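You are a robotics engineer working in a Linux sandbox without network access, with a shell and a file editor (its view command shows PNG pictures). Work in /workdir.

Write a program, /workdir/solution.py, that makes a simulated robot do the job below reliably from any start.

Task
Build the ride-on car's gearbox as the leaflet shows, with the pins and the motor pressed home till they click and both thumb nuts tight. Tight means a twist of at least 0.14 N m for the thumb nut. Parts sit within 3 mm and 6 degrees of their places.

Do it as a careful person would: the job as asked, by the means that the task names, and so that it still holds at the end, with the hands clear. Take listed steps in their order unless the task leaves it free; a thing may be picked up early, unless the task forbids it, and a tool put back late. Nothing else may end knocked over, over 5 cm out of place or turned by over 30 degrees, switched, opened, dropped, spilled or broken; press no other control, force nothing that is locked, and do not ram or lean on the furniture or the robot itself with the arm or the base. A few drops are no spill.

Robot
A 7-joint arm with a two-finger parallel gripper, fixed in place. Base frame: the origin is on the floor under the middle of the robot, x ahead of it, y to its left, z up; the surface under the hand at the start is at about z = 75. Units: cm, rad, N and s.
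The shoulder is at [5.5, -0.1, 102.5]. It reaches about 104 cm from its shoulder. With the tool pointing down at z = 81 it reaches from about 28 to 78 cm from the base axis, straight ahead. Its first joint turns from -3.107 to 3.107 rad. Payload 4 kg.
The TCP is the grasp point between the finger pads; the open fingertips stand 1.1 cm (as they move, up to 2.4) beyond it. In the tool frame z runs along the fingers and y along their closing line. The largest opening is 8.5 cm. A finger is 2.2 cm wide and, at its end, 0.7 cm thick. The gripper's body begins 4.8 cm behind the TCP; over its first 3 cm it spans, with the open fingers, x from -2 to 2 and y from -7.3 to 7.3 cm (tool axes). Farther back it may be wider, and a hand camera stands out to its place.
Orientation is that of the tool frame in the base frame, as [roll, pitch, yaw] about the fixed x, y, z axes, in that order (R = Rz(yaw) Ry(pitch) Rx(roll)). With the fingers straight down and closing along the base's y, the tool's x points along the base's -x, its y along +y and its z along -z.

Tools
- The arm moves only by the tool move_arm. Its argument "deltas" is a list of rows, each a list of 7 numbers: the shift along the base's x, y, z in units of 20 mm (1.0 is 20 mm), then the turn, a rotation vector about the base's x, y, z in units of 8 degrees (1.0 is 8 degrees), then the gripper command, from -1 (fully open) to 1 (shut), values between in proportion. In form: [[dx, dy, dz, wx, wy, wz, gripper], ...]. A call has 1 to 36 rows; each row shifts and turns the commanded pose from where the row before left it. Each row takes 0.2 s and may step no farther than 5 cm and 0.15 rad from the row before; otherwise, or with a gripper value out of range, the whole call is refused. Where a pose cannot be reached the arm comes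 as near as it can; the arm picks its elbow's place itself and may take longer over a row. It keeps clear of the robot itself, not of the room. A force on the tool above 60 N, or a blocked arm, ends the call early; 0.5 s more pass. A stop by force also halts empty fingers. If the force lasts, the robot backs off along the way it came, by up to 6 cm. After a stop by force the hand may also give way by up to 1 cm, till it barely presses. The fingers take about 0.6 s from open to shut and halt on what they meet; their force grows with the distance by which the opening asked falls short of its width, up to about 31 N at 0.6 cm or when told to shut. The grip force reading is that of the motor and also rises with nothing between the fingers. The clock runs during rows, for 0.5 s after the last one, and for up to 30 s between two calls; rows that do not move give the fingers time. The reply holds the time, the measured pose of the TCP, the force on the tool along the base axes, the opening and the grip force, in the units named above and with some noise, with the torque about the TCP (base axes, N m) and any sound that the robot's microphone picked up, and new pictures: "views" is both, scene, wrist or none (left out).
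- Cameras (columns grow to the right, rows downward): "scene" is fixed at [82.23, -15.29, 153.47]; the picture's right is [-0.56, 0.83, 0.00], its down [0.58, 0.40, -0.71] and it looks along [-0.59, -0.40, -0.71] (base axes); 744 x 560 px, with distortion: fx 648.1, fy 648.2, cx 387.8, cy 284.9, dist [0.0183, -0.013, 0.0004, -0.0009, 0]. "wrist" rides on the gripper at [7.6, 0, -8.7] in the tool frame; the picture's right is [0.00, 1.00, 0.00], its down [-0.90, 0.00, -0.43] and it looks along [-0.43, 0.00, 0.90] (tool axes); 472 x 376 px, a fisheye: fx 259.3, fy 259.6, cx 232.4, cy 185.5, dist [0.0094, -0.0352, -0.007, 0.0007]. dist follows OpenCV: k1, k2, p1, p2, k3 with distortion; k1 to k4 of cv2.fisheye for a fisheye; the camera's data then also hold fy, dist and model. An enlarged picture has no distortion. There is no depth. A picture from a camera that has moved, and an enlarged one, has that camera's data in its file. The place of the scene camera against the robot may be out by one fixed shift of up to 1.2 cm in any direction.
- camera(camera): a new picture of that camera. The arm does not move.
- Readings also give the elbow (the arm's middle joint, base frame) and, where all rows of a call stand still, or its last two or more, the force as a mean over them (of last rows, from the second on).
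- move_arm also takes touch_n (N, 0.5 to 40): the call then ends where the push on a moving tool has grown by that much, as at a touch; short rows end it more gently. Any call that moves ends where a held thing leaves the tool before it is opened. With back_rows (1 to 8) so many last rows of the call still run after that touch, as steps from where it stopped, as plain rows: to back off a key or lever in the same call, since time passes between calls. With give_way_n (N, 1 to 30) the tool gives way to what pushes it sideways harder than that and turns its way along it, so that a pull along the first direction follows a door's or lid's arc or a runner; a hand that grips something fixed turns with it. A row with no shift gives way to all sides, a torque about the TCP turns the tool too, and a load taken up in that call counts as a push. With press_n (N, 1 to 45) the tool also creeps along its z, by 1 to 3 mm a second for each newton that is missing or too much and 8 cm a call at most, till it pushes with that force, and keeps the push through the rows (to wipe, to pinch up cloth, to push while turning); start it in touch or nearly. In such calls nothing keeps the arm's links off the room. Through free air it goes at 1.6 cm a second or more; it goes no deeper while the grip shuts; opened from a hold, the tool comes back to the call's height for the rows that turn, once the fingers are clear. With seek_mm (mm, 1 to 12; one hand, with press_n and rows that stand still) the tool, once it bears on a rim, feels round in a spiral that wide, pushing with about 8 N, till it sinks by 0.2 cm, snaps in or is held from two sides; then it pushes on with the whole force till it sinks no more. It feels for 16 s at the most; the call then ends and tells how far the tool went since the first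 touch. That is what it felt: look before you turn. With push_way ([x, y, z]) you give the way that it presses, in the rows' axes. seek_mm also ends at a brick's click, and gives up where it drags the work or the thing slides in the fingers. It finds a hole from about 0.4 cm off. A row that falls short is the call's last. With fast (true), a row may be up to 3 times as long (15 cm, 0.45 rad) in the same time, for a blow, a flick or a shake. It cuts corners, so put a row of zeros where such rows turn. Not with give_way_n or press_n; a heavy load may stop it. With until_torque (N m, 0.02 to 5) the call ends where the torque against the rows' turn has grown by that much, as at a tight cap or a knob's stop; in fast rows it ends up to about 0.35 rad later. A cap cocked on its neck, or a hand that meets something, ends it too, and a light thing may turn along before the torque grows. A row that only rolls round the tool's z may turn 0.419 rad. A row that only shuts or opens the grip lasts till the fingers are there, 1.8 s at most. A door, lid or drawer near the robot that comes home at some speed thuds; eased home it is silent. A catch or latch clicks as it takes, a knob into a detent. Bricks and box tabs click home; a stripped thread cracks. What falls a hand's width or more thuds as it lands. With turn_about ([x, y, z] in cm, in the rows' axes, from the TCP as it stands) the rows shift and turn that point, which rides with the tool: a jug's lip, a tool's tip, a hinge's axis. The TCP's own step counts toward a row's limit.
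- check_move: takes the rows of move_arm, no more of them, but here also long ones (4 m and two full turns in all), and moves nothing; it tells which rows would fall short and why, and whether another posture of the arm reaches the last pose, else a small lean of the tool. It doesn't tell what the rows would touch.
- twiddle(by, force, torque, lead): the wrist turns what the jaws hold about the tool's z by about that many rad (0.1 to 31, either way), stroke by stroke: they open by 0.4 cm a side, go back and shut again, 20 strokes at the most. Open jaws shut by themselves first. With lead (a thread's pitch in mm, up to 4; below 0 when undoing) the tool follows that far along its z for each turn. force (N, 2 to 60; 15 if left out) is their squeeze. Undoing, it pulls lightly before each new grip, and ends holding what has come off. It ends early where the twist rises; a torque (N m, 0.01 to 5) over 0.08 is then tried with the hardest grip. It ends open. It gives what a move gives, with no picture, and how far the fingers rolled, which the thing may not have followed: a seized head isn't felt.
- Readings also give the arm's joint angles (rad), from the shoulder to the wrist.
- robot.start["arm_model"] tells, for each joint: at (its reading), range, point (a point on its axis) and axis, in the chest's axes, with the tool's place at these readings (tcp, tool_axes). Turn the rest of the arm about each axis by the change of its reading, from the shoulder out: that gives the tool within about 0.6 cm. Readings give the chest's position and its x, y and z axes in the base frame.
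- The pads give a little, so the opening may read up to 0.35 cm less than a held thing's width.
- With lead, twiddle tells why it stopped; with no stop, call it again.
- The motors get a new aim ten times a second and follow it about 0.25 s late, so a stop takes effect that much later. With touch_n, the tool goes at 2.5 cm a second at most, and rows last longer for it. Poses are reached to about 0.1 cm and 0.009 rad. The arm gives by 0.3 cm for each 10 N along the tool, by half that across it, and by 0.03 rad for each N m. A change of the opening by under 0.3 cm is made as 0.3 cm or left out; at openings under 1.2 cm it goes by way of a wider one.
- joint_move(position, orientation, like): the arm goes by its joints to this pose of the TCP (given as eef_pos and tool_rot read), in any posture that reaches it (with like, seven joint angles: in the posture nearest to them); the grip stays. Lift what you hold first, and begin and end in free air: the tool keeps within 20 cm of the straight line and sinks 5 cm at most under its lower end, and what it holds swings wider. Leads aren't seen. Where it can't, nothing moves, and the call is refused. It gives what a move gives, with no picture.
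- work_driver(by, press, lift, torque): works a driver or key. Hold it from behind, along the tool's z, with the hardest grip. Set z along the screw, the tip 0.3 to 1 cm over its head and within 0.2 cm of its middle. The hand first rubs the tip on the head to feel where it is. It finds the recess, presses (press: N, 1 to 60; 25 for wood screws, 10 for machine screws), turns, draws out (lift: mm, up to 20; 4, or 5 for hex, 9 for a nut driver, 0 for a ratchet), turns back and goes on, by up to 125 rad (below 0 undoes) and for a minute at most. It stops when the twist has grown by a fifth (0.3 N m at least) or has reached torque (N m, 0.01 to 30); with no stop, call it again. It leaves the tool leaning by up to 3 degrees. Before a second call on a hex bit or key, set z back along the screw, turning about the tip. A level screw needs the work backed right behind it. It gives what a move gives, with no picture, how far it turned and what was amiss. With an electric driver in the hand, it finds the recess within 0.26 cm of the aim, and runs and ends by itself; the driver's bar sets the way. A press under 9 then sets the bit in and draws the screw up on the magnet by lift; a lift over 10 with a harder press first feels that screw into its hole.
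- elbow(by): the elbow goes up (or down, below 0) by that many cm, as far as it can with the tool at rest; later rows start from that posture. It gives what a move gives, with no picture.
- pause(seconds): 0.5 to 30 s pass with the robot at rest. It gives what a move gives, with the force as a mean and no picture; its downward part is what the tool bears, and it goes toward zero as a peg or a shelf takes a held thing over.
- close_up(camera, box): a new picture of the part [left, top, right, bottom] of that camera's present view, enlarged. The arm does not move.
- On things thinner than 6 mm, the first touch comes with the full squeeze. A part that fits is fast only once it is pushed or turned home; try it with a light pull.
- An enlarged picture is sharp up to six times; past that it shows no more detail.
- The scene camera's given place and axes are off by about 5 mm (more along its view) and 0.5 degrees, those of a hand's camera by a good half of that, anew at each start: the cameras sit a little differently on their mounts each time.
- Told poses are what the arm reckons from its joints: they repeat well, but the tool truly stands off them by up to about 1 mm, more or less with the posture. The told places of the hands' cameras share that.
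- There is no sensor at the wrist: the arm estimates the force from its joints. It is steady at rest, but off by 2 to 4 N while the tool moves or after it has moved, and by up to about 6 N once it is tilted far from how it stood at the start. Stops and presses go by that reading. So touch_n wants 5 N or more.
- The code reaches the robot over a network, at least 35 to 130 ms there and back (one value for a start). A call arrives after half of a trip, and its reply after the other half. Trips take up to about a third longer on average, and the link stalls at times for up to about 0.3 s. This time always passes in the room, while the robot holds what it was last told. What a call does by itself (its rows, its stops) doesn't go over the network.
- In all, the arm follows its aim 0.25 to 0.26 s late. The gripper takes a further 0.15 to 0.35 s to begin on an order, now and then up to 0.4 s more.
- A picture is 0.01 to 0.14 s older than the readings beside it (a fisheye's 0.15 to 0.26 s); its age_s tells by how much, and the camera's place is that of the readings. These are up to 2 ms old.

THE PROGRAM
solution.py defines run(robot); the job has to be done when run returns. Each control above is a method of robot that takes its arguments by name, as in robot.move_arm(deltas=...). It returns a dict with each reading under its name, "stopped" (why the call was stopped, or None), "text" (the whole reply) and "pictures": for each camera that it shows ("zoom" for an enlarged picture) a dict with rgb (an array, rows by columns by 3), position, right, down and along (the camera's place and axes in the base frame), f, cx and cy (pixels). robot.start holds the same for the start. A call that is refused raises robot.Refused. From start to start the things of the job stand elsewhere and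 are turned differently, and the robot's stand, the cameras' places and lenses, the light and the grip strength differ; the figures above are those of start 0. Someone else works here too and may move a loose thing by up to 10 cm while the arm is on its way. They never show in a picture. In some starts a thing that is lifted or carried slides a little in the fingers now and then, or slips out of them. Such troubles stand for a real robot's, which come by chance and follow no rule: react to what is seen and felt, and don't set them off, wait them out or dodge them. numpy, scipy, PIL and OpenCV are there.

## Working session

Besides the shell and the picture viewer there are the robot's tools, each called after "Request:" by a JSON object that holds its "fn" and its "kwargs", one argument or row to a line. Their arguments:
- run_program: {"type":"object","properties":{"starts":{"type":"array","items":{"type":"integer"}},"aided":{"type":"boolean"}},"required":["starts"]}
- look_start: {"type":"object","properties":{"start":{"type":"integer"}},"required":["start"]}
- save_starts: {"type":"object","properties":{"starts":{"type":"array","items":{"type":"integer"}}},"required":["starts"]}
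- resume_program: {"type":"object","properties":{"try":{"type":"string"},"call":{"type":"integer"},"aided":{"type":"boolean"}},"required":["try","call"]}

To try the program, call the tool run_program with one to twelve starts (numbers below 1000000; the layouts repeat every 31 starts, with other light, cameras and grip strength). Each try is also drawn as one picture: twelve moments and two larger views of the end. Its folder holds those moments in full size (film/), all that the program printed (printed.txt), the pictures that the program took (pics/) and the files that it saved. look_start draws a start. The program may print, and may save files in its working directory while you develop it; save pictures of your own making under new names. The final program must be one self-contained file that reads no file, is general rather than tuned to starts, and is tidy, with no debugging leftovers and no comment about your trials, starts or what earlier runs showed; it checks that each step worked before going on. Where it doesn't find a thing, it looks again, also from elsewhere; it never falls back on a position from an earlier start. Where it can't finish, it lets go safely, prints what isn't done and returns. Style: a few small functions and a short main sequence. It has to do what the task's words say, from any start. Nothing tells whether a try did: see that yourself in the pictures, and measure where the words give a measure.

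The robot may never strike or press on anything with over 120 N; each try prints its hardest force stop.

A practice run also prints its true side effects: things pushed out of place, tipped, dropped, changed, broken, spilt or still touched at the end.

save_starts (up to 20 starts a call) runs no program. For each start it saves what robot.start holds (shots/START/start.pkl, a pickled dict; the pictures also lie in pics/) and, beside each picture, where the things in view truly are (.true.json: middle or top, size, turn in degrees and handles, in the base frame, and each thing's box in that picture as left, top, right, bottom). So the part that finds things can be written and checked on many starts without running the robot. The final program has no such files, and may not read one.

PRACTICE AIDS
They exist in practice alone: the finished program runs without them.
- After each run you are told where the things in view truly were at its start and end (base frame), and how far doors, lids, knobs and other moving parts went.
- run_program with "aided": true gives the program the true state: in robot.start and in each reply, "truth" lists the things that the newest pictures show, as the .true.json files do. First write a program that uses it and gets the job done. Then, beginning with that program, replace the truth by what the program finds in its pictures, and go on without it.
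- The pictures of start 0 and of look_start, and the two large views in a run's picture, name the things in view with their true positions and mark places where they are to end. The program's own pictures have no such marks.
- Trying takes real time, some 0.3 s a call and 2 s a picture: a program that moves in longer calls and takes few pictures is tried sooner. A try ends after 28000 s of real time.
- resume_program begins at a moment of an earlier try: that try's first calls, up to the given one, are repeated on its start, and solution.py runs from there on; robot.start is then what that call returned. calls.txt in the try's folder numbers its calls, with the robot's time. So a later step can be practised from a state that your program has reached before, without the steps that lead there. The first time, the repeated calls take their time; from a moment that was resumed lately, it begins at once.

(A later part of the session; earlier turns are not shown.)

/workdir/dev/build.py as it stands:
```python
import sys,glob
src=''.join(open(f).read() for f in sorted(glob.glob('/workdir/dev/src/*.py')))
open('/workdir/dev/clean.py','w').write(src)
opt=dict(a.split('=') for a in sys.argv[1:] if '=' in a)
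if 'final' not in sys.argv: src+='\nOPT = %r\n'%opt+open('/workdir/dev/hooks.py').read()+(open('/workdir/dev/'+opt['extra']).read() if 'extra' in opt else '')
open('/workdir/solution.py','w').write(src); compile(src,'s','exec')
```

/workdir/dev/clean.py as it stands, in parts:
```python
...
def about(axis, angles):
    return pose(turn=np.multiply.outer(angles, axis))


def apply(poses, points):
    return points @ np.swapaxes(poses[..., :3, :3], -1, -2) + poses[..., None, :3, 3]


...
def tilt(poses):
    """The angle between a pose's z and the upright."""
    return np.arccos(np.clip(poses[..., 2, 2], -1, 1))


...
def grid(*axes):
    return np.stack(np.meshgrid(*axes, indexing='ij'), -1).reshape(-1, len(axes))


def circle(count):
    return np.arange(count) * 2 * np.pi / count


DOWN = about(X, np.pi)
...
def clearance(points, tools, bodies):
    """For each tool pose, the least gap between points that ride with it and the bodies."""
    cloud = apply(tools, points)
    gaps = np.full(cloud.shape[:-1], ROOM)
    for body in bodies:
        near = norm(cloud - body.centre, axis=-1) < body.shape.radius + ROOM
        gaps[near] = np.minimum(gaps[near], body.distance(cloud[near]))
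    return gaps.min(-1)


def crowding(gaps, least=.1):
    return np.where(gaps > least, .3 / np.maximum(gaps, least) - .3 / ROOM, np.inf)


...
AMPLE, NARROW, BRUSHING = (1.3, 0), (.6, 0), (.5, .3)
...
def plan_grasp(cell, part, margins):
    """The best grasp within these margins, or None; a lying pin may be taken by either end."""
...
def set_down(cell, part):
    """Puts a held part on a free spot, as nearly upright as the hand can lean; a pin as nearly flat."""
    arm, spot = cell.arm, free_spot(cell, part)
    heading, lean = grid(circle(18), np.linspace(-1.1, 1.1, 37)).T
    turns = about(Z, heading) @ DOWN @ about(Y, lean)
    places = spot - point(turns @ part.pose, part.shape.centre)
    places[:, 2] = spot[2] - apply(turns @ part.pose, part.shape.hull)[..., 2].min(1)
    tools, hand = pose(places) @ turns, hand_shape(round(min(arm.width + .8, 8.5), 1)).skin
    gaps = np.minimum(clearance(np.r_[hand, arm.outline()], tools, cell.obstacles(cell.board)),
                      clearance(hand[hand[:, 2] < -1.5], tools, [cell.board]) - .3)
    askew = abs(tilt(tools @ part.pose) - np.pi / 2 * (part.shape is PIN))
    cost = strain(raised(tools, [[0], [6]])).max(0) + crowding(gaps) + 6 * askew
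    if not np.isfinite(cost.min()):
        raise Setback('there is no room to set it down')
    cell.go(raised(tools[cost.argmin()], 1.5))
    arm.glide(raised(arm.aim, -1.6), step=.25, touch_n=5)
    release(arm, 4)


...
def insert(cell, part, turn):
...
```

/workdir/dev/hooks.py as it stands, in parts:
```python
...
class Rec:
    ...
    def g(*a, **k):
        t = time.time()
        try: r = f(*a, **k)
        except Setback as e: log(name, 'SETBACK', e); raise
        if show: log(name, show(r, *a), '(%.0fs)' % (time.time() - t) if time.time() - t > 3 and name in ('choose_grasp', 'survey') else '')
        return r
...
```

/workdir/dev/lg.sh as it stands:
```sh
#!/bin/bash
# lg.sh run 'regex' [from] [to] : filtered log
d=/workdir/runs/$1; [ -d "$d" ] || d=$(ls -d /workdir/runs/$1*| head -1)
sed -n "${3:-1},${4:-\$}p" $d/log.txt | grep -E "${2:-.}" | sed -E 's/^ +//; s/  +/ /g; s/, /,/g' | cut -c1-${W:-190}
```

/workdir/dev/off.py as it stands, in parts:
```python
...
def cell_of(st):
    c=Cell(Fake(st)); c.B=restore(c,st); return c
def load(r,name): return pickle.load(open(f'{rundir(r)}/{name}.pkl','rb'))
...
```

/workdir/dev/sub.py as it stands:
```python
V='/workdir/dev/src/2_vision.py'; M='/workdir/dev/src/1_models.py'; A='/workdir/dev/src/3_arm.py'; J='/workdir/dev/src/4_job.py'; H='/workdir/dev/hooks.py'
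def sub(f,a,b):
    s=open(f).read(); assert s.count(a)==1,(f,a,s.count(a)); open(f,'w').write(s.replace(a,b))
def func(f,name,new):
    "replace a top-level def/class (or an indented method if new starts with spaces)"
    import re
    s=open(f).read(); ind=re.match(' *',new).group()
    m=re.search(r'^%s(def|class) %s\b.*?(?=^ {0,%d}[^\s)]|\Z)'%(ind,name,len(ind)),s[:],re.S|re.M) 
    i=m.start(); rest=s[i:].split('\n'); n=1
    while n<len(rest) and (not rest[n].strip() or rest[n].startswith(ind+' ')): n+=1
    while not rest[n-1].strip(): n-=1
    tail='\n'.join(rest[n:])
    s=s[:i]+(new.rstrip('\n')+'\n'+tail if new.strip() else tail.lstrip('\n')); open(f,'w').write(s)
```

Request:
{"fn": "resume_program", "kwargs": {
  "try": "027_start100",
  "call": 187
}}

```text
start 100: the program ran to its end; ended at 849 s after 58 calls; force stops 0; side effects: none; picture: runs/031_start100/film.png
truly, at the start (base frame, cm): output gear middle [36.2, -46.1, 77.1], turned -124.0 degrees; blue gear middle [29.2, -33.3, 77.7], turned 161.0 degrees; orange gear middle [28.6, -13.9, 76.4], turned 124.0 degrees; green gear middle [24.6, -24.2, 77.6], turned -71.0 degrees; gearbox cover middle [71.3, -11.9, 78.8], turned 41.0 degrees; steel pin middle [65.4, 9.8, 79.0], turned -135.0 degrees; steel pin middle [63.0, 7.4, 79.0], turned -135.0 degrees; steel pin middle [60.6, 5.0, 79.0], turned -135.0 degrees; steel pin middle [58.2, 2.6, 79.0], turned -135.0 degrees; thumb nut middle [36.1, -11.0, 77.0], turned -44.0 degrees; thumb nut middle [68.2, 19.2, 75.6], turned 104.0 degrees; drive motor middle [47.8, -4.2, 79.7], turned -77.0 degrees; gearbox case middle [51.2, -13.1, 79.9], turned -135.0 degrees; gearbox job board middle [51.3, -13.1, 77.1], turned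 -135.0 degrees; toy gearbox leaflet middle [59.5, -45.2, 88.3], turned -136.0 degrees
truly, at the end (base frame, cm): output gear middle [36.2, -46.1, 77.1], turned -124.0 degrees; blue gear middle [29.2, -33.3, 77.7], turned 161.0 degrees; orange gear middle [28.6, -13.9, 76.4], turned 124.0 degrees; green gear middle [24.6, -24.2, 77.6], turned -71.0 degrees; gearbox cover middle [71.3, -11.9, 78.8], turned 41.0 degrees; steel pin middle [48.4, -16.6, 79.3], turned 63.0 degrees; steel pin middle [49.4, -13.9, 79.3], turned 179.0 degrees; steel pin middle [52.4, -13.4, 79.3], turned -75.0 degrees; steel pin middle [54.5, -9.8, 79.3], turned 179.0 degrees; thumb nut middle [36.1, -11.0, 77.0], turned -44.0 degrees; thumb nut middle [68.2, 19.2, 75.6], turned 104.0 degrees; drive motor middle [47.8, -4.2, 79.7], turned -77.0 degrees; gearbox case middle [51.2, -13.2, 79.9], turned -135.0 degrees; gearbox job board middle [51.3, -13.1, 77.1], turned -135.0 degrees; toy gearbox leaflet middle [59.5, -45.2, 88.3], turned -136.0 degrees; test button middle [75.7, -23.3, 77.0], slid to -0.0 (shut 0.0, open 0.3)
truly, parts that move: test button slides from 0 (shut) to 3 (open) mm: -0 at the start, -0 to -0 on the way, -0 at the end
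Stopped: dev: one part done. Not done: pin 4, output gear, blue gear, orange gear, green gear, cover, thumb nut 1, thumb nut 2, motor
```

```bash
cd /workdir/dev; for r in 029_start97 030_start98 031_start100; do echo == $r; W=150 ./lg.sh $r 'choose_grasp|pick|SETBACK|check|inspect|!|set_down|make_room|end,'; done; sort -n /tmp/floor.txt | cut -c1-130
```

```text
== 029_start97
616 #6 inspect True pin 4 [-20.57,0.56,0.18] t90.1 y-144.5 
616 #6 choose_grasp none (20s)
616 #6 choose_grasp none (19s)
616 #6 choose_grasp none 
616 #6 choose_grasp none (14s)
661 #12 inspect True cover [-31.83,2.12,-0.09] t0.1 y-172.1 
661 #12 choose_grasp (1.3,0)cover cost 1.34 lean 0 slant 0 w 1.2 at [-0.5,-0.0,6.23] twist -131 
686 #17 pick w 1.21 hand [-0.44,-0.0,6.19] ax [0.0,0.0,-1.0] 
708 #23 set_down [-27.15,9.27,-0.04] t0.1 y15.2 
708 #23 make_room True 
708 #23 attempt SETBACK another part lay in the way
728 #33 inspect True pin 4 [-20.59,0.56,0.24] t91.6 y-145.2 
728 #33 choose_grasp (1.3,0)pin 4 cost 7.26 lean 42 slant 50 w 0.5 at [-2.31,0.0,5.42] twist 57 (5s)
728 #33 choose_grasp (1.3,0)pin 4 cost 7.96 lean 66 slant 22 w 0.5 at [-2.42,0.0,4.77] twist -86 (8s)
758 #38 pick w 0.49 hand [-1.97,-0.0,5.6] ax [0.669,0.0,-0.743] 
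798 #70 check [4.32,0.48,1.21] t0.9 y94.3 left 0.91 off [0.02,-0.0] 
814 #76 ! heard: snap
817 #77 check [4.33,0.47,0.3] t0.0 y40.4 left -0.00 off [0.0,0.0] 
824 #81 end,real 316 s TODO ['pin 4','output gear','blue gear','orange gear','green gear','cover','thumb nut 1','thumb nut 2','motor']
== 030_start98
724 #6 inspect True green gear [4.89,1.16,1.32] t60.0 y112.3 
724 #6 choose_grasp (1.3,0)green gear cost 18.42 lean 90 slant 38 w 0.8 at [-2.75,-2.27,1.3] twist -60 (40s)
766 #11 pick w 0.79 hand [-1.0,1.3,3.5] ax [0.0,-1.0,-0.0] 
782 #16 set_down [23.7,-0.93,2.02] t89.7 y-174.8 
803 #26 inspect True green gear [23.71,-0.72,1.67] t90.7 y-175.0 
803 #26 choose_grasp (1.3,0)green gear cost 5.42 lean 48 slant 43 w 1.3 at [-0.96,-0.26,4.29] twist -107 (11s)
830 #29 pick SETBACK it is no longer there
830 #29 attempt SETBACK it is no longer there
860 #42 inspect False green gear [21.89,2.78,1.87] t77.1 y-50.7 
903 #57 inspect True green gear [24.63,4.56,1.63] t91.0 y-167.4 
903 #57 choose_grasp (1.3,0)green gear cost 5.70 lean 54 slant 37 w 1.3 at [-1.22,-0.0,4.18] twist -99 (11s)
939 #62 pick w 1.22 hand [2.69,-0.0,3.45] ax [-0.809,0.0,-0.588] 
980 #101 check [4.3,0.48,3.07] t0.8 y-173.5 left 0.05 off [0.03,0.02] 
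988 #105 end,real 555 s TODO ['green gear','cover','thumb nut 1','thumb nut 2','motor']
== 031_start100
712 #6 inspect True pin 4 [-2.14,-3.0,0.49] t89.6 y168.3 
712 #6 choose_grasp none (9s)
712 #6 choose_grasp none (4s)
712 #6 choose_grasp none (15s)
712 #6 choose_grasp none (9s)
712 #6 make_room False 
712 #6 choose_grasp (0.5,0.3)pin 4 cost 10.08 lean 72 slant 18 w 0.5 at [-2.41,0.0,4.5] twist 35 (8s)
712 #6 choose_grasp (0.5,0.3)pin 4 cost 14.62 lean 66 slant 24 w 0.5 at [-2.45,-0.0,3.45] twist -123 (9s)
754 #11 pick w 0.48 hand [-3.52,-0.0,3.69] ax [0.951,0.0,-0.309] 
768 #16 set_down [-14.1,2.65,0.15] t89.5 y-164.8 
789 #27 inspect True pin 4 [-14.03,2.63,0.06] t89.5 y-164.9 
789 #27 choose_grasp (1.3,0)pin 4 cost 7.61 lean 66 slant 24 w 0.5 at [-2.54,0.0,5.26] twist 51 (4s)
789 #27 choose_grasp (1.3,0)pin 4 cost 9.53 lean 78 slant 12 w 0.5 at [-2.52,0.0,4.68] twist -109 (6s)
813 #32 pick w 0.48 hand [-3.78,-0.0,4.41] ax [0.914,0.0,-0.407] 
837 #51 ! heard: snap
842 #54 check [4.33,0.47,0.3] t0.0 y-38.3 left -0.00 off [0.0,0.0] 
849 #58 end,real 313 s TODO ['pin 4','output gear','blue gear','orange gear','green gear','cover','thumb nut 1','thumb nut 2','motor']
0 pin 1 [2.2, -1.8] 15 room 0.45 (0.5, 0.3) cost 13.48 lean 90 slant 6 w 0.5/1.0 at [-2.34, 0.0, 4.55] 55s
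1 pin 1 [-5.9, -0.8] 73 room 0.17 (1.3, 0) cost 14.35 lean 90 slant 5 w 0.5/1.8 at [-0.0, -2.34, 3.45] 21s
2 pin 1 [-2.5, 0.1] 142 room 0.72 (1.3, 0) cost 17.68 lean 90 slant 8 w 5.2/6.5 at [-0.41, 1.9, 2.6] 18s
3 pin 1 [-3.5, 1.2] 71 room 0.06 (1.3, 0) cost 12.70 lean 72 slant 18 w 0.5/1.8 at [0.63, -2.35, 4.09] 36s
4 pin 2 [5.9, 0.4] 146 room 0.06 (1.3, 0) cost 13.87 lean 90 slant 7 w 0.5/1.8 at [2.31, 0.62, 3.25] 13s
5 pin 2 [4.9, 2.5] 6 room 0.19 (0.5, 0.3) cost 12.31 lean 72 slant 18 w 0.5/1.0 at [0.64, -2.4, 4.11] 79s
6 pin 2 [2.9, -3.0] 19 room 0.04 (0.5, 0.3) cost 13.53 lean 90 slant 7 w 0.5/1.0 at [-1.17, -2.02, 4.55] 63s
7 pin 2 [-3.2, 3.0] 2 room 0.77 (0.5, 0.3) none 61s
8 pin 3 [-6.3, -0.2] 87 room 0.82 (0.6, 0) cost 12.79 lean 84 slant 7 w 0.5/1.1 at [-0.0, -2.35, 4.4] 57s
9 pin 3 [5.9, -1.7] 38 room 0.64 (0.6, 0) cost 14.18 lean 90 slant 4 w 0.5/1.1 at [-0.59, 2.21, 3.25] 56s
10 pin 3 [-5.7, 2.0] 50 room 0.05 (0.5, 0.3) cost 9.77 lean 66 slant 24 w 0.5/1.0 at [-2.13, 1.23, 4.57] 95s
11 pin 3 [-5.9, -0.0] 37 room 0.01 (1.3, 0) cost 17.56 lean 78 slant 13 w 0.5/1.8 at [-2.39, 0.64, 3.77] 44s
12 pin 4 [-6.3, -1.9] 150 room 0.10 (0.5, 0.3) cost 12.62 lean 60 slant 30 w 0.5/1.0 at [2.32, 0.62, 3.52] 80s
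13 pin 4 [-6.7, -0.5] 115 room 0.70 (0.5, 0.3) cost 11.81 lean 90 slant 2 w 0.5/1.0 at [1.94, 1.12, 4.35] 61s
14 pin 4 [5.3, -1.1] 74 room 0.51 (1.3, 0) cost 15.03 lean 78 slant 13 w 0.5/1.8 at [-1.73, -1.73, 4.05] 24s
15 pin 4 [-1.8, -2.1] 13 room 0.29 (0.5, 0.3) cost 12.30 lean 84 slant 7 w 0.5/1.0 at [-2.24, 0.6, 4.59] 110s
16 pin 1 [-5.5, 1.5] 166 room 0.55 (0.6, 0) cost 12.84 lean 54 slant 36 w 0.5/1.1 at [-2.49, 0.0, 3.66] 62s
17 pin 1 [5.5, -2.7] 21 room 0.24 (0.5, 0.3) cost 15.39 lean 78 slant 12 w 0.5/1.0 at [1.73, -1.73, 4.05] 66s
18 pin 1 [-6.0, 1.0] 104 room 0.25 (1.3, 0) cost 15.64 lean 90 slant 3 w 0.5/1.8 at [-2.29, -0.0, 3.25] 23s
19 pin 1 [-5.3, 2.5] 9 room 0.58 (0.5, 0.3) cost 15.10 lean 90 slant 5 w 0.5/1.0 at [1.17, -2.02, 3.25] 66s
20 pin 2 [-3.5, -0.3] 44 room 0.31 (0.6, 0) cost 15.86 lean 72 slant 20 w 0.5/1.1 at [2.58, -0.0, 4.14] 83s
21 pin 2 [-3.8, -0.2] 95 room 0.08 (0.6, 0) cost 16.38 lean 96 slant 11 w 0.5/1.1 at [2.17, 1.25, 4.89] 51s
22 pin 2 [-2.1, -2.4] 32 room 0.15 (0.5, 0.3) cost 12.16 lean 66 slant 24 w 0.5/1.0 at [1.27, -2.2, 5.26] 129s
23 pin 2 [3.5, -0.2] 150 room 0.30 (1.3, 0) cost 13.76 lean 90 slant 6 w 0.5/1.8 at [1.19, -2.07, 4.75] 18s
24 pin 3 [-0.6, -0.4] 150 room 0.16 (1.3, 0) cost 18.15 lean 90 slant 6 w 5.2/6.5 at [1.17, -1.59, 2.6] 29s
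25 pin 3 [-3.2, -0.8] 68 room 0.84 (0.5, 0.3) cost 13.85 lean 90 slant 5 w 0.5/1.0 at [0.59, 2.21, 4.15] 95s
26 pin 3 [7.4, 0.2] 73 room 0.07 (0.5, 0.3) cost 11.19 lean 78 slant 12 w 0.5/1.0 at [-0.0, -2.38, 4.86] 59s
27 pin 3 [-6.6, -0.3] 106 room 1.03 (0.5, 0.3) cost 10.02 lean 66 slant 25 w 0.5/1.0 at [2.48, -0.67, 5.06] 72s
28 pin 4 [5.6, 3.1] 96 room 0.02 (1.3, 0) cost 18.18 lean 90 slant 6 w 5.2/6.5 at [-1.8, 0.58, 2.6] 22s
29 pin 4 [7.7, 2.9] 48 room 0.07 (1.3, 0) cost 8.16 lean 54 slant 37 w 0.5/1.8 at [-0.58, -2.18, 5.99] 24s
30 pin 4 [-4.2, -0.6] 33 room 0.02 (0.6, 0) cost 9.85 lean 60 slant 30 w 0.5/1.1 at [2.14, 1.24, 5.55] 79s
31 pin 4 [3.3, -2.3] 153 room 0.01 (0.5, 0.3) cost 14.42 lean 60 slant 31 w 0.5/1.0 at [-2.19, -1.26, 3.75] 96s
32 pin 1 [-5.6, -1.4] 132 room 0.68 (0.5, 0.3) cost 16.58 lean 90 slant 3 w 0.5/1.0 at [2.07, 1.19, 3.85] 52s
33 pin 1 [6.9, -0.8] 76 room 0.75 (0.5, 0.3) cost 12.06 lean 42 slant 48 w 0.5/1.0 at [0.0, 2.23, 3.88] 45s
34 pin 1 [6.6, -3.1] 140 room 0.00 (1.3, 0) cost 13.83 lean 90 slant 4 w 0.5/1.8 at [-2.02, -1.17, 4.55] 27s
35 pin 1 [5.7, -1.9] 169 room 0.24 (0.6, 0) cost 15.50 lean 84 slant 6 w 0.5/1.1 at [-2.27, -0.61, 2.65] 67s
36 pin 2 [-5.1, -0.8] 143 room 0.15 (0.6, 0) cost 11.32 lean 60 slant 30 w 0.5/1.1 at [2.15, -1.24, 5.32] 55s
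37 pin 2 [3.3, 1.3] 25 room 0.46 (1.3, 0) cost 17.37 lean 90 slant 22 w 5.2/6.5 at [0.8, -1.93, 2.6] 23s
38 pin 2 [-0.2, -2.0] 80 room 0.00 (0.5, 0.3) cost 18.98 lean 78 slant 13 w 0.5/1.0 at [1.75, 1.75, 3.98] 66s
39 pin 2 [0.0, 0.3] 49 room 0.34 (1.3, 0) cost 15.62 lean 96 slant 8 w 0.5/1.8 at [0.64, -2.39, 4.09] 13s
```

```bash
cd /workdir/dev; cat > /tmp/ed.py <<'E'
import sys,pickle; sys.path.insert(0,'/workdir/dev')
from sub import *
sub(J,"""    heading, lean = grid(circle(18), np.linspace(-1.1, 1.1, 37)).T
    turns = about(Z, heading) @ DOWN @ about(Y, lean)
""","""    heading, lean, roll = grid(circle(18), np.linspace(-1.1, 1.1, 37), [0, -.4, .4]).T
    turns = about(Z, heading) @ DOWN @ about(Y, lean) @ about(X, roll)
""")
sub(J,"+ crowding(gaps) + 6 * askew","+ crowding(gaps) + 6 * askew + 2 * abs(roll)")
E
python3 /tmp/ed.py; cat > /tmp/t.py <<'E'
import sys; sys.path.insert(0,'/workdir/dev')
from off import *
class Stop(Exception): pass
for r,n,name in (('027_start98',168,'green gear'),('027_start100',262,'pin 4')):
    c=cell_of(load(r,'f%03d'%n)['after']); p=c.B[name]; g=plan_grasp(c,p,AMPLE if 'gear' in name else BRUSHING)
    p.pose,p.held,c.arm.load=inv(g.tool),True,p; c.arm.width=g.width; c.arm.opening=0
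    def go(t): print(name,np.degrees(tilt(t@p.pose)),np.degrees(np.pi-tilt(t)),time.time()-t0); raise Stop
    c.go=go; t0=time.time()
    try: set_down(c,p)
    except Stop: pass
E
OMP_NUM_THREADS=1 python3 /tmp/t.py; python3 build.py clock=4500 real=3600; rm -rf src_032; cp -r src src_032
```

```text
bash: 13213 Killed                     OMP_NUM_THREADS=1 python3 /tmp/t.py
```

```bash
cd /workdir/dev; cat > /tmp/ed.py <<'E'
import sys,pickle; sys.path.insert(0,'/workdir/dev')
from sub import *
sub(A,"""    cloud = apply(tools, points)
    gaps = np.full""","""    if len(tools) > 40:
        return np.concatenate([clearance(points, half, bodies) for half in np.array_split(tools, 2)])
    cloud = apply(tools, points)
    gaps = np.full""")
E
python3 /tmp/ed.py; OMP_NUM_THREADS=1 /usr/bin/env bash -c 'python3 /tmp/t.py'; python3 build.py clock=4500 real=3600; rm -rf src_032; cp -r src src_032
```

```text
green gear 67.08168819476705 22.918311805232925 6.5325233936309814
pin 4 89.50704374010849 17.507043740108475 8.185195922851562
```

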